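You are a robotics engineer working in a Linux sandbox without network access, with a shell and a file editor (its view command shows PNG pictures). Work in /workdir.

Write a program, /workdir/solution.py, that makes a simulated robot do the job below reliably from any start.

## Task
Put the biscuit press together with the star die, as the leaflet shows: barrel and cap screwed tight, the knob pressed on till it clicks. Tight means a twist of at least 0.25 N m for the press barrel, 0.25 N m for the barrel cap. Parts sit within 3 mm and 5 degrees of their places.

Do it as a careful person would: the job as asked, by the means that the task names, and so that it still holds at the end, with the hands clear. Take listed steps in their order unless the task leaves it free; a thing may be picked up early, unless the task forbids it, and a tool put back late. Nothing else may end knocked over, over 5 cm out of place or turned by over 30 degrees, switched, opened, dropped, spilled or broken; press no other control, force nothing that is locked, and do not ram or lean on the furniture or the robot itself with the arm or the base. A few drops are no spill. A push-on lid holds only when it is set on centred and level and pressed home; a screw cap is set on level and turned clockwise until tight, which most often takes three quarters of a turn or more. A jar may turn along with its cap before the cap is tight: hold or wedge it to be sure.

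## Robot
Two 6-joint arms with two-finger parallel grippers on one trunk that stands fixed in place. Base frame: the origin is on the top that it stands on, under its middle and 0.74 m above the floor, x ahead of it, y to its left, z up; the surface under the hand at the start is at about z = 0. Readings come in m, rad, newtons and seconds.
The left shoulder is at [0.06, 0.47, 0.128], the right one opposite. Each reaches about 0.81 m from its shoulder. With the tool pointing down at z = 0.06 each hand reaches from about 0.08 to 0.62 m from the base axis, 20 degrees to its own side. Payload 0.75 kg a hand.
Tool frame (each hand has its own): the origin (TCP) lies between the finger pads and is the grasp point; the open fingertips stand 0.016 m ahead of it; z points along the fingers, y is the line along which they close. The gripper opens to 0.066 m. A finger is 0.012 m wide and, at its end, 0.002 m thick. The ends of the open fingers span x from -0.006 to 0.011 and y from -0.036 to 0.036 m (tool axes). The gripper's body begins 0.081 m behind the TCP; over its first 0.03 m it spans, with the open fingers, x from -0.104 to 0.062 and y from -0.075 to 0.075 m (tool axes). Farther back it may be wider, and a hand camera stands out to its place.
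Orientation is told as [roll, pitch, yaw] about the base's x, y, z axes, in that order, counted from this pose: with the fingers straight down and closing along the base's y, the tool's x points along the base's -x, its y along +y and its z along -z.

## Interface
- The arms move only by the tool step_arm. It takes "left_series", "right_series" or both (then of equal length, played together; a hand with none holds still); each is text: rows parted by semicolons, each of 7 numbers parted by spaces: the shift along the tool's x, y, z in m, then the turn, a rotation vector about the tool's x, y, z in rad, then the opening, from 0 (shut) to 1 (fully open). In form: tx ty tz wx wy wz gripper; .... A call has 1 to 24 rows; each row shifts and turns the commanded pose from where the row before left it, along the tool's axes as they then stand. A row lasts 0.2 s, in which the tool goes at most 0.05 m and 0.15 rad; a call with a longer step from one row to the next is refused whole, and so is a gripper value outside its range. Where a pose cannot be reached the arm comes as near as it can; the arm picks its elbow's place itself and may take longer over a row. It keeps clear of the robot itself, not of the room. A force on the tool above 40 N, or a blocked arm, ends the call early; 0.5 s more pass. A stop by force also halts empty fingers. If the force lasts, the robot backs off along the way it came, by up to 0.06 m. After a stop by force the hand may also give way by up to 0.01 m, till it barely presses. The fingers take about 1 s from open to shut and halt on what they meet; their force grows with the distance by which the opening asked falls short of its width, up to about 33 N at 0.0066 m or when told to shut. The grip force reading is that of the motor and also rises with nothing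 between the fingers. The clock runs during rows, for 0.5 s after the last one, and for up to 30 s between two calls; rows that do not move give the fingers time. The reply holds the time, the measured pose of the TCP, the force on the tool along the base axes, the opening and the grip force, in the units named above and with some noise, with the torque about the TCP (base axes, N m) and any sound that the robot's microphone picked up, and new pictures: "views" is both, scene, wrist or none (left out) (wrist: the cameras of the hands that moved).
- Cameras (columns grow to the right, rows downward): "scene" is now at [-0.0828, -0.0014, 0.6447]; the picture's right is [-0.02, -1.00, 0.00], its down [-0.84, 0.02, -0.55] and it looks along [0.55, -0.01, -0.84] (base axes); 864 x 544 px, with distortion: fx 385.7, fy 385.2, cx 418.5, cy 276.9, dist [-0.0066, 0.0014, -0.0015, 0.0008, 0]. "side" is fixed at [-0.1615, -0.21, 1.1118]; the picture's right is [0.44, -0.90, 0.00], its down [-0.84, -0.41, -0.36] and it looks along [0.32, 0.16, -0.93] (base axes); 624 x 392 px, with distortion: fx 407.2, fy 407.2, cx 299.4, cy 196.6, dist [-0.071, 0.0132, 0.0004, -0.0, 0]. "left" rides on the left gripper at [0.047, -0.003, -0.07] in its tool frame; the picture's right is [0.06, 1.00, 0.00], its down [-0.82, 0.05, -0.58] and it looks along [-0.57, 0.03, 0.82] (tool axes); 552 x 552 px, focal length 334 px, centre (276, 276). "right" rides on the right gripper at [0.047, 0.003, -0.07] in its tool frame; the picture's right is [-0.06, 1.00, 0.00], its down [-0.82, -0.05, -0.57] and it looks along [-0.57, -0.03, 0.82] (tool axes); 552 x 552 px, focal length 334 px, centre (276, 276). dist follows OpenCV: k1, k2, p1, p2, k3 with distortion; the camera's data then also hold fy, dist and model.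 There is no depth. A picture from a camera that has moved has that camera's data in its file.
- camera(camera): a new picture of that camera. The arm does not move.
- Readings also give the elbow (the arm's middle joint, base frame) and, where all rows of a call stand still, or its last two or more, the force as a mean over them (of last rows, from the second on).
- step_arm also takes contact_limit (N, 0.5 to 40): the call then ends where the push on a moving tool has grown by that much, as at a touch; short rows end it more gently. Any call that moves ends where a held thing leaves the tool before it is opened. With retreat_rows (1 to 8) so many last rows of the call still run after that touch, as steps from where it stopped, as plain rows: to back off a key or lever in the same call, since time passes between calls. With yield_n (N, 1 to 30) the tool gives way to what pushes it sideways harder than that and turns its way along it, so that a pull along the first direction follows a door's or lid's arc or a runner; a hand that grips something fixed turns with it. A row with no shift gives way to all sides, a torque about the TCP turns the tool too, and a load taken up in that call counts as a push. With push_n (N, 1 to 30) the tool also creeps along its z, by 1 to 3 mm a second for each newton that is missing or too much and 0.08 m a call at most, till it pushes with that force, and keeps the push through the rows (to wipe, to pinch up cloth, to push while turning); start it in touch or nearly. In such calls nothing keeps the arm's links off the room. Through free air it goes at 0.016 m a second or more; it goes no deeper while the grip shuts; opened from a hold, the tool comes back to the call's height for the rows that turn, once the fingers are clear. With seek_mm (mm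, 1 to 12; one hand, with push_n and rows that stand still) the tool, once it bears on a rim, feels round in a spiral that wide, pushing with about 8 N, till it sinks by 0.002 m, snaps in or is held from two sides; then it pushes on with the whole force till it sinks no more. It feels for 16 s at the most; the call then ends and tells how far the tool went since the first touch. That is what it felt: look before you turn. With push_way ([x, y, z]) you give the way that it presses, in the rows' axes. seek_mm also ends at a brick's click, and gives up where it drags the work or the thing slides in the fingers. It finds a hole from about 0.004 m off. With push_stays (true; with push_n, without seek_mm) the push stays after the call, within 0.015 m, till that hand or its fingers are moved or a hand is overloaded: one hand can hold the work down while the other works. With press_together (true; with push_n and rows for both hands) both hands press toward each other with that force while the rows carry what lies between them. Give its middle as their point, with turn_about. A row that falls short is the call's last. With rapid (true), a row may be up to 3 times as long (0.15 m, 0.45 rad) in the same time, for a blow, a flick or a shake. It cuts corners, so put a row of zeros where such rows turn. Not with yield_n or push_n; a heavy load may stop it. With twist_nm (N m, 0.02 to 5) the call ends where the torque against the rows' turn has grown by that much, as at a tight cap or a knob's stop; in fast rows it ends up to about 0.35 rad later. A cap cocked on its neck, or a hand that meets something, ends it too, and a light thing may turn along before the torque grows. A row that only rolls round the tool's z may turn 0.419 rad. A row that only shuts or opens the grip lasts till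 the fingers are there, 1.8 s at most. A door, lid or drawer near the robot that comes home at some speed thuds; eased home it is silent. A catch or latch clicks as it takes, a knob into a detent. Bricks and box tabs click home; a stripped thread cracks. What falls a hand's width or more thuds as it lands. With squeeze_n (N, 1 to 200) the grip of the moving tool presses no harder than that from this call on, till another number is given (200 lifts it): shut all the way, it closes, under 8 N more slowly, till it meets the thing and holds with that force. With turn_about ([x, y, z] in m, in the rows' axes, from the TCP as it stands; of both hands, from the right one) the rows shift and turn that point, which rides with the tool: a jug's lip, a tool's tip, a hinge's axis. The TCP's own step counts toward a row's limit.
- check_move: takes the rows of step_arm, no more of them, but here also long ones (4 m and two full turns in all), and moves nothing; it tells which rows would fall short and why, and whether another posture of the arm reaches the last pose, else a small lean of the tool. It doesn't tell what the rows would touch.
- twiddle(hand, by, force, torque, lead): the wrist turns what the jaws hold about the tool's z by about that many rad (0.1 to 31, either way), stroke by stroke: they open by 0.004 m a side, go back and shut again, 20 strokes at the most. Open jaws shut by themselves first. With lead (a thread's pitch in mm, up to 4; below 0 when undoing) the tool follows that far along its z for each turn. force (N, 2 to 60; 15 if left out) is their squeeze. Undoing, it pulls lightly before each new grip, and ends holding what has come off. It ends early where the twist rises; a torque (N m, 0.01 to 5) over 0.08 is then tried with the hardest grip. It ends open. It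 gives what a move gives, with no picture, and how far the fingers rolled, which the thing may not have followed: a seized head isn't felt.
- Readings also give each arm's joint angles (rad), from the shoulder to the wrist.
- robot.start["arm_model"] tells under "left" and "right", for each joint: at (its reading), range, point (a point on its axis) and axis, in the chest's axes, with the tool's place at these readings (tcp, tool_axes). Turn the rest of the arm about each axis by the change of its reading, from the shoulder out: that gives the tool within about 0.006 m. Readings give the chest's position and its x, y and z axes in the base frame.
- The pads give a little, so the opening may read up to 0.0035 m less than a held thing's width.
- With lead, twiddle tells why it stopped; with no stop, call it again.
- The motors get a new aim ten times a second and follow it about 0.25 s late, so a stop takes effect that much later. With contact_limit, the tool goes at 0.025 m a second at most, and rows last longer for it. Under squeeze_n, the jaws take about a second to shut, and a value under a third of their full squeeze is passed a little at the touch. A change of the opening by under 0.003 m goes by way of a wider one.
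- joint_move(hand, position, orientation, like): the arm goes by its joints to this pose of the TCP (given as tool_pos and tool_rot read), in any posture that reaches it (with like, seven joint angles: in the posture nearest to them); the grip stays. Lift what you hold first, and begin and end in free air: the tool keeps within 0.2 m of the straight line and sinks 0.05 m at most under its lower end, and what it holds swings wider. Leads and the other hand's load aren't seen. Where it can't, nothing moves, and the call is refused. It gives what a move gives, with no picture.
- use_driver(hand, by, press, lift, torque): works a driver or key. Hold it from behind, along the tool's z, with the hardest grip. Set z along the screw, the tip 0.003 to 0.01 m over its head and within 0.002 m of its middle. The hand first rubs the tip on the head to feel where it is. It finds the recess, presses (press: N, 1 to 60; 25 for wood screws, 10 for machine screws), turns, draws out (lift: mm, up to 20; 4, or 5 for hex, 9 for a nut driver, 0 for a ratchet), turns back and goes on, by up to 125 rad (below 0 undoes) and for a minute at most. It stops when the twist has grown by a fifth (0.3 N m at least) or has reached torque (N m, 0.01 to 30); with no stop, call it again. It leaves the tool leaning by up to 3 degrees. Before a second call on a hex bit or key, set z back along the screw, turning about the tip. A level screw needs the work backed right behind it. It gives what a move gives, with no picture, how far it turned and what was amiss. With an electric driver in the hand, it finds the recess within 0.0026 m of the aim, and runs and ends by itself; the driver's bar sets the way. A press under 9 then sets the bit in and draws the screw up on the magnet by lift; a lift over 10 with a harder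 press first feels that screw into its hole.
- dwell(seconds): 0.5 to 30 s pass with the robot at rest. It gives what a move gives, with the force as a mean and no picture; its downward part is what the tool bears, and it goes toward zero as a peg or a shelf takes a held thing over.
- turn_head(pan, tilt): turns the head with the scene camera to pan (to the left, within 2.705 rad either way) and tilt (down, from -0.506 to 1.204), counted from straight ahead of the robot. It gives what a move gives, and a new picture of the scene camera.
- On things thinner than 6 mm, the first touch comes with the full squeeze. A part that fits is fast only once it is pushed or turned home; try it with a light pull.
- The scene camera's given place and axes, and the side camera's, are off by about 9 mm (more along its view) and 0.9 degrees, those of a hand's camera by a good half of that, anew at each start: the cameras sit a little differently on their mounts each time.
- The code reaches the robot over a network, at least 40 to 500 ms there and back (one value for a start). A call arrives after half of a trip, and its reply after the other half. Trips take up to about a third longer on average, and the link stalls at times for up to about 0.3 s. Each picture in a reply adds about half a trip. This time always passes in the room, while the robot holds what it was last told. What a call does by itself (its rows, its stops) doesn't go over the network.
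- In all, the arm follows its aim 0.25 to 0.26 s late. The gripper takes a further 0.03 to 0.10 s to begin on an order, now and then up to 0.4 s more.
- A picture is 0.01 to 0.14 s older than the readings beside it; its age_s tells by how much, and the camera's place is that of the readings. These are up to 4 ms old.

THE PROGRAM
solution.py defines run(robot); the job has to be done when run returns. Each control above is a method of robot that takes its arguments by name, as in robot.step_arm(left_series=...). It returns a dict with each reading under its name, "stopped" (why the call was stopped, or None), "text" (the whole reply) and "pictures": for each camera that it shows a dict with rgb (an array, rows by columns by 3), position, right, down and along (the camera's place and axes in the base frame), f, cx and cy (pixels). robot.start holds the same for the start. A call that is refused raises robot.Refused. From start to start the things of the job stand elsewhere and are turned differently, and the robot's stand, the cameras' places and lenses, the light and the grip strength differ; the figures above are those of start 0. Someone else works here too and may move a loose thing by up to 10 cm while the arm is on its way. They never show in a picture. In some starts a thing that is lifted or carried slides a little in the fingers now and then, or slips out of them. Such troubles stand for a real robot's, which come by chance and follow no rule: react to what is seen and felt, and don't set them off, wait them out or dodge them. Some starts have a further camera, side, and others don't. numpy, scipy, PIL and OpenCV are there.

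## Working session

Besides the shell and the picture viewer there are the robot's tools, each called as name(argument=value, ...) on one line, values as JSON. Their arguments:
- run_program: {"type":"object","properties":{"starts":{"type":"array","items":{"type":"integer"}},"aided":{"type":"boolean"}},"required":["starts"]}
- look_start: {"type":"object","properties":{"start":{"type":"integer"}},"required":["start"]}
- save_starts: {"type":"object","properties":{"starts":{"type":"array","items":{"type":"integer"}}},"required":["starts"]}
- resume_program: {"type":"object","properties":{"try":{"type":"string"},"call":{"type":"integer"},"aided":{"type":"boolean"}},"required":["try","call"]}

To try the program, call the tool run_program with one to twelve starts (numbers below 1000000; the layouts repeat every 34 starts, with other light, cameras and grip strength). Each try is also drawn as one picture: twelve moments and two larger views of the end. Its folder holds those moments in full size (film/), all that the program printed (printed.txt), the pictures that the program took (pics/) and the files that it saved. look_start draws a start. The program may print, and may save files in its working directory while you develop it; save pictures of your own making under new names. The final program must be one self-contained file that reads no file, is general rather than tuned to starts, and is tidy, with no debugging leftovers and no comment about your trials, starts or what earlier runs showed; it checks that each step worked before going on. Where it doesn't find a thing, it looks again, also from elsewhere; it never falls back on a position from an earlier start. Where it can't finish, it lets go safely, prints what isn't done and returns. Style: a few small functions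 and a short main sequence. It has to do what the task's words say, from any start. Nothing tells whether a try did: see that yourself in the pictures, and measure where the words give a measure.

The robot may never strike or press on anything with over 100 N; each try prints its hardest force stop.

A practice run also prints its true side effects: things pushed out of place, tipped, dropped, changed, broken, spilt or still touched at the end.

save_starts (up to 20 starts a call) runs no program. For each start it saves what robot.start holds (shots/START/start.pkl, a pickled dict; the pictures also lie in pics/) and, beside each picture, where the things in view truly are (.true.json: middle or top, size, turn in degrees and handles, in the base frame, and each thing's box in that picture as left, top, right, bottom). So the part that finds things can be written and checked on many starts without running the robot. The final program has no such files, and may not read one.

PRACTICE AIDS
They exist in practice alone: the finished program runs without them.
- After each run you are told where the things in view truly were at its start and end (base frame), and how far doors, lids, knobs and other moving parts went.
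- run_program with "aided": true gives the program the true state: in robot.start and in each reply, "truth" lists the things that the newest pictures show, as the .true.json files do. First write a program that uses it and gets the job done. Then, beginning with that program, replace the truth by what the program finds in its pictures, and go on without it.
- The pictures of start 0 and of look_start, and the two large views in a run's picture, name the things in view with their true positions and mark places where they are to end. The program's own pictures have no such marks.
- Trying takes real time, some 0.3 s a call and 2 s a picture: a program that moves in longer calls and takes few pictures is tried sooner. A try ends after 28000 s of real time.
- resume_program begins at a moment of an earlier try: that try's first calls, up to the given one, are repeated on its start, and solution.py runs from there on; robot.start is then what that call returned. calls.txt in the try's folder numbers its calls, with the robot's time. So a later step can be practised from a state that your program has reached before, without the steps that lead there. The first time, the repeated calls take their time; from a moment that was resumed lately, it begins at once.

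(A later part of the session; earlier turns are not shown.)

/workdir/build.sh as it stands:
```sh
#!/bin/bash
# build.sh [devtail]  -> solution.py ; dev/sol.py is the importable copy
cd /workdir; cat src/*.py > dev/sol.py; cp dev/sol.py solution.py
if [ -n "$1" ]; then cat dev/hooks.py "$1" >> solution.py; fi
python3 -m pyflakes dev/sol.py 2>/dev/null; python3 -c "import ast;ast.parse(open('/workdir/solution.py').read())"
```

```bash
cd /workdir && cat src/h_bench.py src/i_plan.py; cat dev/hooks.py dev/sum.sh dev/none.py
```

```text
# ---------------------------------------------------------------- the table and what is on it

SEARCH_ORDER = ["die", "flower die", "ribbon die", "grip", "cap", "barrel", "plunger", "ring", "knob", "sleeve"]
FALLEN = 10 * DEG
SPARES, CONCENTRIC, REVERSIBLE = ["flower die", "ribbon die"], ["ring", "barrel", "grip", "cap"], ["sleeve"]
STANDS = [corners((-71, -49), (y - 11, y + 11), (0, 13)) * MM for y in (-75, 0, 75)]
STANDS += [corners((12, 88), (y - 3, y + 3), (0, 13)) * MM for y in (6, 44)]


def part_solids(parts):
    solids = []
    for name, place in parts.items():
        hull = SHAPES[name].hull
        radius = norm(hull[:, :2])
        if name == "grip" and place[2, 3] > 0.05:
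            solids.append(solid(apply(place, column([0 * Z, 6 * MM * Z], 56 * MM))))
            continue
        pieces = {"plunger": [hull[:, 2] < 0.02, radius < 0.005], "grip": [abs(hull[:, 0]) < 0.011, radius < 0.0305]}
        solids += [solid(apply(place, hull[piece])) for piece in pieces.get(name, [radius >= 0])]
    return solids


def top_of(name, place):
    return apply(place, 2 * SHAPES[name].middle)


def either_way(name, place):
    """Of a part whose two ends are alike, the pose with its top up or toward the nearer shoulder."""
    if name in REVERSIBLE and place[:3, 2] @ (unit(nearer_shoulder(place) - place[:3, 3]) * [1, 1, 0] + Z) < 0:
        return pose(place[:3, :3] @ DOWN, top_of(name, place))
    return place


def screens(*groups):
    return [(SHAPES[name], place) for parts in groups for name, place in parts.items()]


class Bench:
    """The arms, the things that stay put, the poses of the parts, and which of those are on the press."""

    def __init__(self, robot):
        readings = dict(robot.start)
        self.robot, self.random = robot, np.random.default_rng(0)
        self.arms = [Arm(robot, hand, readings) for hand in SHOULDER]
        self.fixtures, self.parts, self.origins, self.press = [], {}, {}, []

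    def set_up(self):
        self.boards, views = calibrate(self.robot, self.arms, self.random)
        leaflet, share = find_leaflet(views, self.boards)
        if share < FOUND:
            raise Trouble("the leaflet is not to be seen")
        self.scene_camera, sheet = views[0].camera, apply(leaflet, LEAFLET.hull)
        blocks = TRUNK + [np.vstack([sheet, sheet + X * 0.3])]
        blocks += [apply(level(*self.boards[0]), stand) for stand in STANDS]
        blocks += [apply(level(*board), corners((-1, 1), (-1, 1), (0, 1)) * [*size / 2, BOARD_TOP - 3 * MM])
                   for board, size in zip(self.boards, BOARD_SIZES)]
        self.fixtures = [FLOOR, back_wall(self.boards, 0.38)] + [solid(block) for block in blocks]
        self.find(SEARCH_ORDER, views)

    def everything(self):
        """The poses of all parts, the carried ones too."""
        return {**self.parts, **{name: place for arm in self.arms for name, place in arm.carried(arm.tool).items()}}

    def room(self, arm, without=(), width=None):
        """The room of an arm with its load, leaving out the parts that it is meant to touch."""
        other = self.arms[arm is self.arms[0]]
        parts = {name: place for name, place in self.everything().items() if name not in [*without, *arm.load]}
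        solids = self.fixtures + part_solids(parts) + [solid(block) for block in other.blocks()]
        load = [apply(held, SHAPES[name].skin(8 * MM)) for name, held in arm.load.items() if name not in without]
        return Room(arm, solids, float(arm.reading("width")) if width is None else width, load)

    def off_boards(self, points):
        """How far the points lie outside each board."""
        return np.array([(abs(apply(inverse(level(*board)), points))[:, :2] - size / 2).max(1)
                         for board, size in zip(self.boards, BOARD_SIZES)])

    def ground(self, xs, ys):
        """A grid of points on the table and the boards, and their distances from the taller fixtures."""
        spots = corners(xs, ys, [0])
        spots[:, 2] = BOARD_TOP * (self.off_boards(spots).min(0) < 0)
        room = Room(self.arms[0], self.fixtures[1:len(TRUNK) + 3])
        return spots, np.hstack([room.distances(row + Z * 0.015).min(0) for row in np.split(spots, len(xs))])

    def height(self, name):
        """How far above the press's foot one of its parts sits."""
        return norm((self.parts[name] - self.parts["ring"])[:3, 3])

    def press_top(self):
        return max(top_of(name, self.parts[name])[2] for name in self.press)

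    def over_press(self, name):
        return bool(self.press) and name in self.parts and norm((self.parts[name] - self.parts["ring"])[:2, 3]) < 0.015

    def record(self, name, place):
        """Notes where a part is; the whole press follows any of its close-fitting parts."""
        if name in self.press and name in CONCENTRIC:
            standing = abs((place - self.parts[name])[2, 3]) < 8 * MM and lean(place) < FALLEN
            for other in set(self.press) - {name}:
                move = shift([*(place - self.parts[other])[:2, 3], 0]) if standing else place @ inverse(self.parts[name])
                self.parts[other] = move @ self.parts[other]
        self.parts[name] = place

    def sight(self, name, views, doubt):
        """Measures a part's pose anew from pictures of the place where it is expected."""
        guess, shape = self.parts[name], SHAPES[name]
        for view in views:
            view.screens = screens(self.parts, view.carried)
        place, share = locate(shape, views, guess, doubt, shift(top_of(name, guess)))
        if share < FOUND:
            raise Trouble(f"the {name} is not where it was expected")
        self.record(name, place)
        return place

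    def still_there(self, name, views, least):
        shape, place = SHAPES[name], self.parts[name]
        views = best_views(shape, views, place, 4)
        for view in views:
            view.screens = screens(self.parts)
        return fit(shape, views, place, [0.001] * 3 + [0.01] * 3, shift(place[:3, 3]))[1] > least

    def find(self, names, views):
        """Searches the whole table for these parts."""
        spots, free = self.ground(np.arange(-0.14, 0.6, 0.003), np.arange(-0.56, 0.56, 0.003))
        for name in sorted(SEARCH_ORDER, key=names.__contains__):
            if name in names:
                place = search(SHAPES[name], views, spots[free > 0], self.height(name) if name in self.press else 0)
                if place is not None:
                    self.record(name, either_way(name, place))
                elif name in self.press:
                    raise Trouble("the press is not to be seen")
                else:
                    self.parts.pop(name, None)
            for view in views if name in self.parts and name not in self.press else ():
                view.cover(apply(self.parts[name], SHAPES[name].hull), 1)

    def park(self):
        for arm in self.arms:
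            if abs(arm.joints - arm.home).max() > 0.1:
                self.room(arm).travel(arm.home)

    def survey(self):
        """Checks with the arms parked that every part is where it was, and looks for those that are not."""
        self.park()
        views = [View(self.robot.camera(camera="scene")["pictures"]["scene"])]
        views[0].camera = self.scene_camera
        top = [name for name in self.press if name in CONCENTRIC][-1:]
        names = top + [name for name in SEARCH_ORDER if name not in self.press and (name in self.parts or name not in SPARES)]
        lost = [name for name in names if name not in self.parts or not self.still_there(name, views, 0.45)]
        if lost:
            for arm in self.arms:
                views += board_views(Room(arm, [FLOOR - [0, 0, 0, 0.18]] + self.fixtures), self.boards, 5, self.random)
            lost = [name for name in lost if name not in self.parts or not self.still_there(name, views, 0.65)]
            for view in views:
                view.screens = []
            self.find(lost, views)


# ---------------------------------------------------------------- choosing grasps and places

SLIGHT, STEEP = (0, 15, -15, 30, -30), (45, -45, 55, -55, 70, -70, 85, -85)
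GRASPS = {  # the contact's height on the part and distance ahead of the TCP, the width there, the tilts from its axis
    "ring": [(10, 9, 56, SLIGHT)],
    "die": [(2.5, 13.5, 47, SLIGHT[:3])],
    "barrel": [(93.5, 3, 54, SLIGHT), (58, 9, 47, STEEP[2:])],
    "plunger": [(130, 11, 9, (0, 15, -15, -30, -45, -55, -70, -85))],
    "grip": [(3, 10, 60, SLIGHT), (3.5, 13.5, 60, SLIGHT[:3])],
    "cap": [(9.5, 9, 55, SLIGHT)],
    "sleeve": [(12, 10, 20, SLIGHT + STEEP)],
    "knob": [(21.5, 8, 33, SLIGHT + STEEP)],
}
PLAY, APPROACH, BACK = 14 * MM, 45 * MM, 80 * MM
STROKE = (-2.7, 2.5)


def hold(height, ahead, azimuth=0.0, tilt=0):
    """The tool's pose in a part's frame; height and ahead are in mm, the tilt in degrees."""
    return pose(tool_rotation(azimuth, tilt * DEG), Z * height * MM) @ shift([-1.5 * MM, 0, -ahead * MM])


def azimuths(name):
    return np.arange(0, 360, 180 if name == "grip" else 15) * DEG


def way_in(tool):
    """The steepest way down that runs between the fingers."""
    return unit(tool[:3, 1] * tool[2, 1] - Z)


def cheapest(options, name):
    cost, *choice = min(options, key=lambda option: option[0], default=[np.inf])
    if cost == np.inf:
        raise NoRoom(name)
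    return choice


def plan_grasp(bench, name, goals, rise):
    """The arm, the hold and its width with which a part is best brought to one of these poses from above."""
    place, options = bench.parts[name], []
    lifted = apply(shift(Z * 8 * MM) @ place, SHAPES[name].skin(8 * MM))
    if bench.room(bench.arms[0], [name] + bench.press).distances(lifted)[len(bench.fixtures):].min() < -2 * MM:
        raise NoRoom(name)
    upward = np.pi / 2 if name == "grip" else np.arctan2(place[2, 1], place[2, 0])
    for arm, (rank, (height, ahead, width, tilts)) in itertools.product(bench.arms, enumerate(GRASPS[name])):
        opening = min(width * MM + PLAY, FULL_OPENING)
        here, there = bench.room(arm, [name], opening), bench.room(arm, [name] + bench.press, opening)
        for tilt in tilts:
            holds = [hold(height, ahead, upward + azimuth, tilt) for azimuth in azimuths(name)]
            picks = [(here.strain(tool, -way_in(tool) * (APPROACH + 0.02)) + 3 * tool[2, 1] ** 2, inverse(place) @ tool)
                     for tool in place @ holds if tool[2, 2] < -0.5 and abs(tool[2, 1]) < 0.55]
            if min((cost for cost, _ in picks), default=np.inf) < np.inf:
                put = min(there.strain(goal @ grasp, Z * rise) for goal in goals for grasp in holds)
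                options += [(cost + put + abs(tilt) / 60 + 3 * rank, arm, grasp, width * MM) for cost, grasp in picks]
    return cheapest(options, name)


def plan_put(bench, arm, goals, rise):
    """The pose, of these or turned about their axes, to which the gripped part is best brought from above."""
    room = bench.room(arm, [*arm.load, *bench.press], min(arm.reading("width") + PLAY, FULL_OPENING))
    goals = [goal @ level(0, 0, azimuth) for goal in goals for azimuth in azimuths(arm.gripped)]
    return cheapest([(room.strain(goal @ inverse(arm.held), Z * rise), goal) for goal in goals], arm.gripped)[0]


def turning_hold(arm, name, place):
    """The straight hold on a part that leaves the wrist a whole stroke to turn."""
    height, ahead = GRASPS[name][0][:2]
    return hold(height, ahead, arm.solve(place @ hold(height, ahead))[5] - STROKE[0])


def plan_turning(bench, name, moves, side):
    """Which arm turns a part, which holds the press from the side, how the press is moved for that, and the side hold."""
    options, place = [], bench.parts[name]
    for (worker, helper), move in itertools.product((bench.arms, bench.arms[::-1]), moves):
        above, beside = bench.room(worker, bench.press, FULL_OPENING), bench.room(helper, bench.press, FULL_OPENING)
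        cost = sum(above.strain(at @ turning_hold(worker, name, at), Z * rise)
                   for at, rise in ((place, APPROACH + 0.02), (move @ place, 0.01)))
        for azimuth in np.arange(0, 360, 7.5) * DEG:
            grasp = hold(*side[:2], azimuth, side[2])
            tool = shift((move @ bench.parts["ring"])[:3, 3]) @ grasp
            options.append((cost + beside.strain(tool, -tool[:3, 2] * BACK), worker, helper, move, grasp))
    return cheapest(options, name)


def spacing(spots, name, place):
    """How far the spots are from a part, as seen from above."""
    points = apply(place, SHAPES[name].skin(15 * MM))
    return norm(spots[:, None, :2] - points[:, :2]).min(1)


def flat_spots(bench):
    """Spots on the bare table or the plain board, their distances from tall fixtures and from the farther shoulder."""
    spots, free = bench.ground(np.arange(0, 0.5, 0.01), np.arange(-0.4, 0.401, 0.01))
    outside = bench.off_boards(spots)
    good = (outside[0] > 0.04) & (abs(outside[1]) > 0.04) & (free > 0.05)
    return spots[good], free[good], np.max([norm((spots[good] - at)[:, :2]) for at in SHOULDER.values()], 0)


def choose_site(bench):
    """The spot that both arms reach and where the press has the most room."""
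    spots, free, reach = flat_spots(bench)
    cost = np.exp((reach - 0.515) / 0.015) + np.exp((0.07 - free) / 0.015)
    for name, place in bench.parts.items():
        if name != "ring" and name not in bench.press:
            crowding = np.exp((0.07 - spacing(spots, name, place)) / 0.02)
            cost += crowding if name in SPARES + ["die", "grip"] else np.minimum(crowding, 1.5)
    return spots[cost.argmin()]


def lying_on(spot, name):
    """The pose of a part that lies on this spot with its top toward the nearer shoulder."""
    shape, way = SHAPES[name], nearer_shoulder(spot) - spot[:3, 3]
    return spot @ shape.resting(turn(Z * np.arctan2(way[1], way[0])) @ turn(Y * shape.tilts[0] * DEG))


def parking_spots(bench, name):
    """A few poses away from everything else in which a part may be stood."""
    spots, free, reach = flat_spots(bench)
    site = bench.parts["ring"][:3, 3] if bench.press and "ring" in bench.parts else choose_site(bench)
    room = np.min([free, norm(spots - site) - 0.06] + [spacing(spots, *item) for item in bench.parts.items()
                                                       if item[0] != name], 0)
    cost, goals = np.exp((0.08 - room) / 0.02) + reach, []
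    for _ in range(4):
        goals.append(shift(spots[cost.argmin()]))
        cost[norm(spots - goals[-1][:3, 3]) < 0.1] = np.inf
    return goals


# ======== development hooks
import pickle, os, sys, time, glob, traceback
np.set_printoptions(precision=1, suppress=True, linewidth=200)
S = dict(n=0, t=0, pic=0, truth={})
def log(*a):
    with open('log.txt', 'a') as f: print('%4d %4.0f' % (S['n'], S['t']), *a, file=f)
def show(T): return '%s tilt %s' % (T[:3, 3] * 1e3, T[:2, 2] / DEG)
class Proxy:
    def __init__(s, robot): s.r = robot; s.start = dict(robot.start); s.Refused = robot.Refused
    def __getattr__(s, name):
        def f(**a):
            S['n'] += 1
            try: r = getattr(s.r, name)(**a)
            except s.r.Refused as e: log('  ** REFUSED', name, e, a, [x.joints.round(2).tolist() for x in S['bench'].arms]); raise
            if name == 'joint_move' and abs(np.array(r[a['hand'] + '_joint angles']) - a['like']).max() > .15: log('  ** OTHER POSTURE', r[a['hand'] + '_joint angles'], np.round(a['like'], 2).tolist())
            S['t'] = r.get('t', S['t'])
            S['pic'] += len(r.get('pictures', {}))
            for t in r.get('truth', []): S['truth'][t['name']] = t
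            odd = [l for l in r['text'].split('\n') if l and not l.startswith(('left_', 'right_', 'chest', 'head', 't:', 'stops so far')) and 'allow a turn' not in l]
            if odd and name not in ('camera', 'turn_head'): log('  **', name, str(odd)[:330])
            return r
        return f
def overlay(views, shape, T, tag):
    ims = []
    for v in views[-3:]:
        im = np.ascontiguousarray(np.clip(v.rgb, 0, 255).astype(np.uint8)[..., ::-1])
        for u in v.outline(shape, T, 6)[1]: cv2.circle(im, tuple(np.round(np.clip(u, -999, 1999) * 16).astype(int)), 14, (255, 255, 0), -1, cv2.LINE_AA, 4)
        ims.append(cv2.copyMakeBorder(im, 0, 552 - len(im), 0, 0, 0))
    cv2.imwrite('o%04d_%s.jpg' % (S['n'], tag), np.hstack(ims))
def named(shape): return next((n for n, s in SHAPES.items() if s is shape), 'leaflet')
def wrap(owner, name):
    def deco(f):
        old = owner[name] if isinstance(owner, dict) else getattr(owner, name)
        new = lambda *a, **k: f(old, *a, **k)
        owner.__setitem__(name, new) if isinstance(owner, dict) else setattr(owner, name, new)
    return deco
G = globals()
@wrap(G, 'locate')
def _(old, shape, views, guess, doubt, pivot=None):
    S['sweeps'] = []; T, s = old(shape, views, guess, doubt, pivot); who = sys._getframe(2).f_code.co_name
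    log('   ', who[:7], named(shape), show(T), 'moved', (apply(T, shape.middle) - apply(guess, shape.middle)) * 1e3, 'share %.2f' % s, ' '.join(S['sweeps']) if len(S['sweeps']) > 1 else ''); overlay(views, shape, T, named(shape)[:6] + '_' + who[:4])
    rec(kind='locate', who=who, name=named(shape), place=T, guess=guess, doubt=doubt, pivot=pivot, share=s, cameras=[v.camera for v in views], pics=[getattr(v, 'n', 0) for v in views], screens=[[(named(a), p) for a, p in v.screens] for v in views], covered=[np.packbits(v.covered) for v in views]); return T, s
TRUE = {'ring': 'die ring', 'die': 'star die', 'barrel': 'press barrel', 'plunger': 'plunger', 'grip': 'finger grip', 'cap': 'barrel cap', 'sleeve': 'stop sleeve', 'knob': 'plunger knob'}
def rec(**k):
    with open('rec.pkl', 'ab') as f: pickle.dump(dict(n=S['n'], truth=dict(S['truth']), **k), f)
@wrap(G, 'lower')
def _(old, arm, goal, height):
    b = S['bench']; k = dict(kind='lower', name=arm.gripped, hand=arm.hand, tool=arm.tool, held=arm.held, camera=arm.camera(arm.joints), goal=goal.copy(), parts=dict(b.parts), who=sys._getframe(2).f_code.co_name, q=arm.joints)
    t = dict(S['truth']); r = old(arm, goal, height); rec(left=r, before=t, after=arm.tool, **k)
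    if k['who'] == 'enter' and TRUE[k['name']] in t:
        n, g = k['name'], FITTING[k['name']][0]
        e = apply(k['tool'] @ k['held'], SHAPES[n].middle) - t[TRUE[n]]['centre'], apply(b.parts[g], SHAPES[g].middle) - t[TRUE[g]]['centre']
        log('    ERR', n, (e[0] - e[1]) * 1e3, 'tool', k['tool'][:3, :3].T @ (e[0] - e[1]) * 1e3, 'abs', e[0] * 1e3, e[1] * 1e3)
    return r
@wrap(G, 'sweep')
def _(old, *a):
    r = old(*a); S['sweeps'].append('%.2f' % r[1]); return r
@wrap(G, 'search')
def _(old, shape, *a):
    T = old(shape, *a); log('   search', named(shape), None if T is None else show(T)); return T
@wrap(Bench, 'still_there')
def _(old, b, name, views, least):
    r = old(b, name, views, least)
    if not r: log('   not there:', name, len(views))
    return r
@wrap(G, 'adjust')
def _(old, *a):
    r = old(*a); log('calibrated', np.array(r[1]) * 100, r[0] * 1e3); return r
@wrap(G, 'plan_grasp')
def _(old, b, name, *a):
    arm, g, w = old(b, name, *a); log('  grasp', name, arm.hand, 'tilt', round(np.arcsin(-g[2, 0]) / DEG), 'q', arm.solve(b.parts[name] @ g)); return arm, g, w
@wrap(G, 'plan_turning')
def _(old, *a):
    r = old(*a); log('  worker', r[0].hand, r[2][:3, 3] * 1e3, r[3][:3, 2]); return r
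@wrap(G, 'sits')
def _(old, b, name, h):
    r = old(b, name, h); log('   SITS', name, r); return r
@wrap(Room, 'route')
def _(old, r, a, b, m):
    p = old(r, a, b, m)
    if m < .01 or (p and len(p) > 3) or min(r.clearance(a), r.clearance(b)) < 0: log('    route m', m, p and len(p), 'ends %.0f %.0f' % (r.clearance(a) * 1e3, r.clearance(b) * 1e3), sys._getframe(3).f_code.co_name)
    return p
@wrap(Arm, 'creep')
def _(old, arm, target, point=np.zeros(3), *a, **k):
    n = S['n']; r = old(arm, target, point, *a, **k)
    log('    creep', arm.hand, 'left %.1f' % (r * 1e3), 'miss', (apply(target, point) - apply(arm.tool, point)) * 1e3, 'calls', S['n'] - n, 'F', arm.reading('wrist_force'), 'q', arm.joints); return r
@wrap(Arm, 'look')
def _(old, arm):
    v = old(arm); v.n = S['pic']; return v
@wrap(Arm, 'ease')
def _(old, arm):
    f, z = arm.reading('wrist_force')[2], arm.tool[2, 3]; old(arm)
    if f >= 3: log('    ease %.1f -> %.1f dz %.1f' % (f, arm.reading('wrist_force')[2], (arm.tool[2, 3] - z) * 1e3))
@wrap(Arm, 'grip')
def _(old, arm, w):
    T, o = arm.tool, arm.opening; old(arm, w)
    if w == 0 or o == 0: log('    grip', arm.hand, 'w %.1f' % (arm.reading('width') * 1e3), 'gf', arm.reading('gripper_force'), 'moved', (arm.tool - T)[:3, 3] * 1e3, 'F', arm.reading('wrist_force'))
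@wrap(Arm, 'seek')
def _(old, arm):
    T = arm.tool; old(arm); log('    SEEK moved', (arm.tool - T)[:3, 3] * 1e3, 'F', arm.reading('wrist_force'))
@wrap(G, 'roll')
def _(old, arm, *a, **k):
    r = old(arm, *a, **k); other = 'left' if arm.hand == 'right' else 'right'
    log('     j5 %.2f Mz %.2f other %.2f' % (arm.joints[5], arm.reading('wrist_torque')[2], arm.readings[other + '_wrist_torque'][2]), 'F', arm.reading('wrist_force'), arm.tool[:3, 3] * 1e3, 'w %.1f' % (arm.reading('width') * 1e3)); return r
_init = Trouble.__init__
def _loud(self, *a): _init(self, *a); log('!!!! TROUBLE', *a, [f.name for f in traceback.extract_stack()[-7:-1] if f.name not in ('_', '<lambda>')])
Trouble.__init__ = _loud
@wrap(G, 'attempt')
def _(old, b, step, *a):
    S['bench'] = b; k = next(i for i, s in enumerate(STEPS) if s[1:] == (step, *a))
    if k == 0 and b.robot.start['t'] > 0:
        f = glob.glob('/workdir/runs/%s*/ck_*_%s.pkl' % tuple(open('/workdir/dev/resume.txt').read().split()))[-1]; k, S['n'], state, arms, pics = pickle.load(open(f, 'rb')); log('resumed', f)
        vars(b).update(state); [vars(x).update(s) for x, s in zip(b.arms, arms)]
        b.robot.start['pictures'] = {h: {**p, 'rgb': np.zeros((552, 552, 3), np.uint8)} for h, p in pics.items()}
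        del sys._getframe(2).f_locals['left'][:k]; return
    log('STEP', k - 1, STEPS[k][0], 'cpu %.0f' % time.process_time())
    if k:
        b.arms[0].call('dwell', seconds=.5)
        state = {n: v for n, v in vars(b).items() if n not in ('robot', 'arms')}; arms = [{n: v for n, v in vars(x).items() if n not in ('robot', 'readings')} for x in b.arms]
        pickle.dump((k - 1, S['n'], state, arms, {h: {**b.robot.start['pictures'][h], 'rgb': None} for h in SHOULDER}), open('ck_%.1f_%d.pkl' % (S['t'], S['n']), 'wb')); log('checkpoint call', S['n'])
    return old(b, step, *a)
@wrap(G, 'run')
def _(old, robot):
    try: old(Proxy(robot))
    except Exception: log(traceback.format_exc()); raise
    log('END cpu %.0f' % time.process_time())
_run = run
def run(robot): _run(robot)
#!/bin/bash
# sum.sh RUN : short summary of each start
for d in /workdir/runs/$1_start*; do echo "== $(basename $d) $(grep -c STEP $d/log.txt) steps; $(tail -1 $d/log.txt | cut -c1-60)"; grep "TROUBLE\|False\|SEEK\|Traceback\|REFUSED\|not there\|route m 0.00\|route m -\|thud\|left the\|slip" $d/log.txt | cut -c1-${2:-170} | head -${3:-14}; done
```

```bash
cd /workdir && ./build.sh dev/none.py && wc -l solution.py && df -h . | tail -1 && du -sh runs && free -m
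```

```text
1754 solution.py
/dev/vda        252G  3.8G   78G   5% /
2.1G	runs
               total        used        free      shared  buff/cache   available
Mem:            3987         366        3557          13         286        3620
Swap:              0           0           0
```

run_program(starts=[47,48,50,53,57,59,62,66], aided=true)

```text
start 47: the program ran to its end; ended at 1361 s after 1087 calls; force stops 0; side effects: none; picture: runs/042_start47/film.png
truly, at the start (base frame, m): die ring middle [0.299, -0.071, 0.009], turned -85.0 degrees; star die middle [0.178, -0.285, 0.019], turned 90.0 degrees; plunger middle [0.103, -0.13, 0.078], turned -176.0 degrees; finger grip middle [0.288, -0.26, 0.019], turned -90.0 degrees; stop sleeve middle [0.224, -0.418, 0.009], turned 0.0 degrees; press barrel middle [0.047, 0.142, 0.055], turned 60.0 degrees; barrel cap middle [0.245, 0.281, 0.008], turned 89.0 degrees; plunger knob middle [0.13, 0.017, 0.015], turned 152.0 degrees; barrel board middle [0.238, 0.12, 0.004], turned -90.0 degrees; press leaflet middle [0.489, -0.075, 0.133], turned -81.0 degrees; die board middle [0.238, -0.285, 0.008], turned -90.0 degrees; flower die middle [0.178, -0.21, 0.019], turned 90.0 degrees; ribbon die middle [0.178, -0.36, 0.019], turned 90.0 degrees
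truly, at the end (base frame, m): die ring middle [0.222, -0.005, 0.009], turned 2.0 degrees; star die middle [0.221, -0.004, 0.006], turned -153.0 degrees; plunger middle [0.222, -0.006, 0.086], turned 107.0 degrees; finger grip middle [0.221, -0.005, 0.107], turned -93.0 degrees; stop sleeve middle [0.224, -0.418, 0.009], turned 0.0 degrees; press barrel middle [0.222, -0.005, 0.064], turned 48.0 degrees; barrel cap middle [0.222, -0.005, 0.118], turned -147.0 degrees; plunger knob middle [0.13, 0.017, 0.015], turned 152.0 degrees; ribbon die middle [0.178, -0.36, 0.019], turned 90.0 degrees; die board middle [0.238, -0.285, 0.008], turned -90.0 degrees; flower die middle [0.178, -0.21, 0.019], turned 90.0 degrees; yellow t-shirt middle [0.2, -0.793, 0.011]
Mishap: the fingers did not close on the cap.
Mishap: the fingers met something on their way to the sleeve.
Mishap: the fingers met something on their way to the sleeve.
Mishap: the fingers met something on their way to the sleeve.
Mishap: the fingers met something on their way to the sleeve.
Mishap: the fingers met something on their way to the sleeve.
Stopped: the fingers met something on their way to the sleeve. Not done: put the sleeve on, press the knob on.

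start 48: the program ran to its end; ended at 1683 s after 1444 calls; force stops 0; side effects: none; picture: runs/042_start48/film.png
truly, at the start (base frame, m): die ring middle [0.239, 0.034, 0.009], turned -119.0 degrees; star die middle [0.178, -0.185, 0.019], turned 90.0 degrees; plunger middle [0.074, 0.252, 0.078], turned 113.0 degrees; finger grip middle [0.288, -0.16, 0.019], turned -90.0 degrees; stop sleeve middle [0.362, -0.272, 0.009], turned -86.0 degrees; press barrel middle [0.298, 0.357, 0.025], turned -177.0 degrees; barrel cap middle [0.143, 0.037, 0.008], turned 107.0 degrees; plunger knob middle [0.094, 0.145, 0.015], turned -146.0 degrees; press leaflet middle [0.48, 0.031, 0.133], turned -89.0 degrees; barrel board middle [0.238, 0.211, 0.004], turned -86.0 degrees; die board middle [0.238, -0.185, 0.008], turned -90.0 degrees; flower die middle [0.178, -0.11, 0.019], turned 90.0 degrees; ribbon die middle [0.178, -0.26, 0.019], turned 90.0 degrees
truly, at the end (base frame, m): die ring middle [0.25, -0.007, 0.009], turned -15.0 degrees; star die middle [0.25, -0.007, 0.006], turned -119.0 degrees; plunger middle [0.249, -0.006, 0.086], turned 175.0 degrees; finger grip middle [0.249, -0.007, 0.107], turned -82.0 degrees; stop sleeve middle [0.249, -0.007, 0.138], turned 68.0 degrees; press barrel middle [0.25, -0.007, 0.064], turned 161.0 degrees; barrel cap middle [0.25, -0.007, 0.118], turned 17.0 degrees; plunger knob middle [0.249, -0.006, 0.167], turned -43.0 degrees; ribbon die middle [0.178, -0.26, 0.019], turned 90.0 degrees; yellow t-shirt middle [0.2, -0.693, 0.011]; barrel board middle [0.237, 0.212, 0.004], turned -87.0 degrees; die board middle [0.238, -0.185, 0.008], turned -90.0 degrees
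Mishap: the ring is not where it was expected.
Mishap: the barrel is not where it was expected.
Mishap: the knob is not seen in the hand.
Mishap: the knob is not seen in the hand.
The press is put together.

start 50: the program ran to its end; ended at 1382 s after 1172 calls; force stops 0; side effects: none; picture: runs/042_start50/film.png
truly, at the start (base frame, m): die ring middle [0.296, -0.007, 0.009], turned -173.0 degrees; star die middle [0.228, -0.185, 0.019], turned 90.0 degrees; plunger middle [0.174, 0.002, 0.078], turned 143.0 degrees; finger grip middle [0.338, -0.16, 0.019], turned -90.0 degrees; stop sleeve middle [0.364, -0.332, 0.012], turned -142.0 degrees; press barrel middle [0.44, 0.365, 0.055], turned -18.0 degrees; barrel cap middle [0.082, 0.23, 0.008], turned -56.0 degrees; plunger knob middle [0.285, 0.103, 0.017], turned -158.0 degrees; barrel board middle [0.293, 0.215, 0.004], turned -87.0 degrees; press leaflet middle [0.545, 0.036, 0.133], turned -100.0 degrees; flower die middle [0.228, -0.11, 0.019], turned 90.0 degrees; die board middle [0.288, -0.185, 0.008], turned -90.0 degrees; ribbon die middle [0.228, -0.26, 0.019], turned 90.0 degrees
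truly, at the end (base frame, m): die ring middle [0.145, -0.003, 0.009], turned -122.0 degrees; star die middle [0.145, -0.002, 0.006], turned 155.0 degrees; plunger middle [0.145, -0.003, 0.086], turned 34.0 degrees; finger grip middle [0.145, -0.003, 0.107], turned -95.0 degrees; stop sleeve middle [0.145, -0.004, 0.138], turned 131.0 degrees; press barrel middle [0.145, -0.003, 0.064], turned 102.0 degrees; barrel cap middle [0.145, -0.003, 0.118], turned 13.0 degrees; plunger knob middle [0.318, 0.226, 0.023], turned 8.0 degrees; ribbon die middle [0.228, -0.26, 0.019], turned 90.0 degrees; yellow t-shirt middle [0.25, -0.693, 0.011]; barrel board middle [0.293, 0.215, 0.004], turned -87.0 degrees; die board middle [0.288, -0.185, 0.008], turned -90.0 degrees; red t-shirt middle [0.04, -0.693, 0.011]
Mishap: the knob is not where it was expected.
Mishap: the knob is not where it was expected.
Mishap: the knob is not where it was expected.
Mishap: the knob is not where it was expected.
Mishap: the knob is not where it was expected.
Stopped: the knob is not where it was expected. Not done: press the knob on.

start 53: the program ran to its end; ended at 1458 s after 1157 calls; force stops 0; side effects: none; picture: runs/042_start53/film.png
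truly, at the start (base frame, m): die ring middle [0.295, 0.002, 0.009], turned 166.0 degrees; star die middle [0.228, -0.235, 0.019], turned 90.0 degrees; plunger middle [0.064, 0.26, 0.013], turned -76.0 degrees; finger grip middle [0.338, -0.21, 0.019], turned -90.0 degrees; stop sleeve middle [0.282, -0.293, 0.02], turned -170.0 degrees; press barrel middle [0.317, 0.329, 0.055], turned -111.0 degrees; barrel cap middle [0.178, 0.129, 0.014], turned 7.0 degrees; plunger knob middle [0.453, 0.279, 0.015], turned -174.0 degrees; press leaflet middle [0.539, -0.068, 0.133], turned -81.0 degrees; flower die middle [0.228, -0.16, 0.019], turned 90.0 degrees; die board middle [0.288, -0.235, 0.008], turned -90.0 degrees; barrel board middle [0.288, 0.182, 0.004], turned -88.0 degrees; ribbon die middle [0.228, -0.31, 0.019], turned 90.0 degrees
truly, at the end (base frame, m): die ring middle [0.152, -0.001, 0.009], turned -98.0 degrees; star die middle [0.152, -0.001, 0.006], turned 141.0 degrees; plunger middle [0.152, 0.0, 0.086], turned -84.0 degrees; finger grip middle [0.152, -0.001, 0.107], turned -95.0 degrees; stop sleeve middle [0.152, -0.001, 0.138], turned -88.0 degrees; press barrel middle [0.152, -0.001, 0.064], turned 55.0 degrees; barrel cap middle [0.152, -0.001, 0.118], turned 0.0 degrees; plunger knob middle [0.152, 0.0, 0.167], turned -144.0 degrees; ribbon die middle [0.228, -0.31, 0.019], turned 90.0 degrees; die board middle [0.288, -0.235, 0.008], turned -90.0 degrees; yellow t-shirt middle [0.25, -0.743, 0.011]; barrel board middle [0.288, 0.182, 0.004], turned -88.0 degrees; flower die middle [0.228, -0.16, 0.019], turned 90.0 degrees
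Mishap: the barrel is not where it was expected.
Mishap: the fingers did not close on the sleeve.
The press is put together.

start 57: the program ran to its end; ended at 1603 s after 1017 calls; force stops 0; side effects: none; picture: runs/042_start57/film.png
truly, at the start (base frame, m): die ring middle [0.314, 0.054, 0.009], turned 171.0 degrees; star die middle [0.228, -0.185, 0.019], turned 90.0 degrees; plunger middle [0.332, 0.427, 0.013], turned 167.0 degrees; finger grip middle [0.338, -0.16, 0.019], turned -90.0 degrees; stop sleeve middle [0.239, -0.015, 0.012], turned 54.0 degrees; press barrel middle [0.116, 0.302, 0.055], turned -42.0 degrees; barrel cap middle [0.165, 0.08, 0.008], turned -62.0 degrees; plunger knob middle [0.346, 0.14, 0.023], turned -123.0 degrees; flower die middle [0.228, -0.11, 0.019], turned 90.0 degrees; press leaflet middle [0.54, -0.005, 0.133], turned -91.0 degrees; die board middle [0.288, -0.185, 0.008], turned -90.0 degrees; barrel board middle [0.288, 0.22, 0.004], turned -90.0 degrees; ribbon die middle [0.228, -0.26, 0.019], turned 90.0 degrees
truly, at the end (base frame, m): die ring middle [0.125, -0.022, 0.009], turned 8.0 degrees; star die middle [0.125, -0.022, 0.006], turned 138.0 degrees; plunger middle [0.124, -0.021, 0.086], turned 13.0 degrees; finger grip middle [0.126, -0.021, 0.107], turned -98.0 degrees; stop sleeve middle [0.125, -0.021, 0.138], turned 53.0 degrees; press barrel middle [0.125, -0.022, 0.064], turned -30.0 degrees; barrel cap middle [0.125, -0.022, 0.118], turned -58.0 degrees; plunger knob middle [0.124, -0.021, 0.167], turned 103.0 degrees; ribbon die middle [0.228, -0.26, 0.019], turned 90.0 degrees; yellow t-shirt middle [0.25, -0.693, 0.011]; barrel board middle [0.288, 0.22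, 0.004], turned -90.0 degrees; die board middle [0.288, -0.185, 0.008], turned -90.0 degrees; red t-shirt middle [0.04, -0.693, 0.011]
The press is put together.

start 59: the program ran to its end; ended at 1266 s after 1013 calls; force stops 0; side effects: none; picture: runs/042_start59/film.png
truly, at the start (base frame, m): die ring middle [0.201, 0.064, 0.009], turned 74.0 degrees; star die middle [0.278, -0.185, 0.019], turned 90.0 degrees; plunger middle [0.348, 0.182, 0.086], turned 8.0 degrees; finger grip middle [0.388, -0.16, 0.019], turned -90.0 degrees; stop sleeve middle [0.512, -0.266, 0.012], turned 175.0 degrees; press barrel middle [0.476, 0.345, 0.026], turned 145.0 degrees; barrel cap middle [0.232, 0.267, 0.015], turned 124.0 degrees; plunger knob middle [0.437, 0.366, 0.015], turned 174.0 degrees; flower die middle [0.278, -0.11, 0.019], turned 90.0 degrees; die board middle [0.338, -0.185, 0.008], turned -90.0 degrees; barrel board middle [0.338, 0.22, 0.004], turned -90.0 degrees; ribbon die middle [0.278, -0.26, 0.019], turned 90.0 degrees; press leaflet middle [0.592, 0.114, 0.133], turned -95.0 degrees
truly, at the end (base frame, m): die ring middle [0.16, 0.0, 0.009], turned -114.0 degrees; star die middle [0.161, 0.0, 0.006], turned 107.0 degrees; plunger middle [0.159, 0.0, 0.086], turned -15.0 degrees; finger grip middle [0.16, 0.0, 0.107], turned -94.0 degrees; stop sleeve middle [0.159, 0.0, 0.138], turned -85.0 degrees; press barrel middle [0.16, 0.0, 0.064], turned 39.0 degrees; barrel cap middle [0.16, 0.0, 0.118], turned -178.0 degrees; plunger knob middle [0.159, 0.0, 0.167], turned 174.0 degrees; ribbon die middle [0.278, -0.26, 0.019], turned 90.0 degrees; yellow t-shirt middle [0.3, -0.693, 0.011]; barrel board middle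 [0.337, 0.219, 0.004], turned -90.0 degrees; die board middle [0.338, -0.185, 0.008], turned -90.0 degrees; red t-shirt middle [0.09, -0.693, 0.011]
The press is put together.

start 62: the program ran to its end; ended at 1591 s after 1137 calls; force stops 0; side effects: none; picture: runs/042_start62/film.png
truly, at the start (base frame, m): die ring middle [0.32, -0.066, 0.009], turned 92.0 degrees; star die middle [0.228, -0.235, 0.019], turned 90.0 degrees; plunger middle [0.207, -0.072, 0.078], turned 152.0 degrees; finger grip middle [0.338, -0.21, 0.019], turned -90.0 degrees; stop sleeve middle [0.275, -0.206, 0.02], turned -179.0 degrees; press barrel middle [0.304, -0.01, 0.035], turned -102.0 degrees; barrel cap middle [0.101, 0.217, 0.008], turned -21.0 degrees; plunger knob middle [0.206, 0.33, 0.015], turned -43.0 degrees; barrel board middle [0.288, 0.17, 0.004], turned -90.0 degrees; flower die middle [0.228, -0.16, 0.019], turned 90.0 degrees; die board middle [0.288, -0.235, 0.008], turned -90.0 degrees; press leaflet middle [0.535, -0.055, 0.133], turned -85.0 degrees; ribbon die middle [0.228, -0.31, 0.019], turned 90.0 degrees
truly, at the end (base frame, m): die ring middle [0.142, 0.028, 0.009], turned -108.0 degrees; star die middle [0.141, 0.028, 0.006], turned -122.0 degrees; plunger middle [0.142, 0.029, 0.086], turned 121.0 degrees; finger grip middle [0.142, 0.028, 0.107], turned -92.0 degrees; stop sleeve middle [0.142, 0.029, 0.138], turned 135.0 degrees; press barrel middle [0.142, 0.028, 0.064], turned 75.0 degrees; barrel cap middle [0.142, 0.028, 0.118], turned 128.0 degrees; plunger knob middle [0.142, 0.029, 0.167], turned 47.0 degrees; ribbon die middle [0.228, -0.31, 0.019], turned 90.0 degrees; die board middle [0.288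, -0.235, 0.008], turned -90.0 degrees; yellow t-shirt middle [0.25, -0.743, 0.011]; barrel board middle [0.288, 0.17, 0.004], turned -90.0 degrees; flower die middle [0.228, -0.16, 0.019], turned 90.0 degrees
Mishap: there is no room to handle the ring.
The press is put together.

start 66: the program ran to its end; ended at 1350 s after 1084 calls; force stops 0; side effects: none; picture: runs/042_start66/film.png
truly, at the start (base frame, m): die ring middle [0.316, -0.033, 0.009], turned 60.0 degrees; star die middle [0.228, -0.235, 0.019], turned 90.0 degrees; plunger middle [0.234, -0.026, 0.078], turned 40.0 degrees; finger grip middle [0.338, -0.21, 0.019], turned -90.0 degrees; stop sleeve middle [0.179, -0.096, 0.012], turned 58.0 degrees; press barrel middle [0.425, -0.014, 0.025], turned 1.0 degrees; barrel cap middle [0.234, 0.316, 0.008], turned -58.0 degrees; plunger knob middle [0.202, 0.156, 0.023], turned -138.0 degrees; press leaflet middle [0.542, -0.031, 0.133], turned -89.0 degrees; barrel board middle [0.288, 0.17, 0.004], turned -90.0 degrees; flower die middle [0.228, -0.16, 0.019], turned 90.0 degrees; die board middle [0.288, -0.235, 0.008], turned -90.0 degrees; ribbon die middle [0.228, -0.31, 0.019], turned 90.0 degrees
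truly, at the end (base frame, m): die ring middle [0.122, 0.027, 0.009], turned -135.0 degrees; star die middle [0.122, 0.028, 0.006], turned -170.0 degrees; plunger middle [0.121, 0.028, 0.086], turned 23.0 degrees; finger grip middle [0.121, 0.027, 0.107], turned -92.0 degrees; stop sleeve middle [0.121, 0.028, 0.138], turned 73.0 degrees; press barrel middle [0.122, 0.027, 0.064], turned -23.0 degrees; barrel cap middle [0.122, 0.027, 0.118], turned 59.0 degrees; plunger knob middle [0.121, 0.028, 0.167], turned 11.0 degrees; ribbon die middle [0.228, -0.31, 0.019], turned 90.0 degrees; die board middle [0.288, -0.235, 0.008], turned -90.0 degrees; yellow t-shirt middle [0.25, -0.743, 0.011]; flower die middle [0.228, -0.16, 0.019], turned 90.0 degrees; barrel board middle [0.288, 0.17, 0.004], turned -90.0 degrees
Mishap: the ring is not where it was expected.
The press is put together.
```

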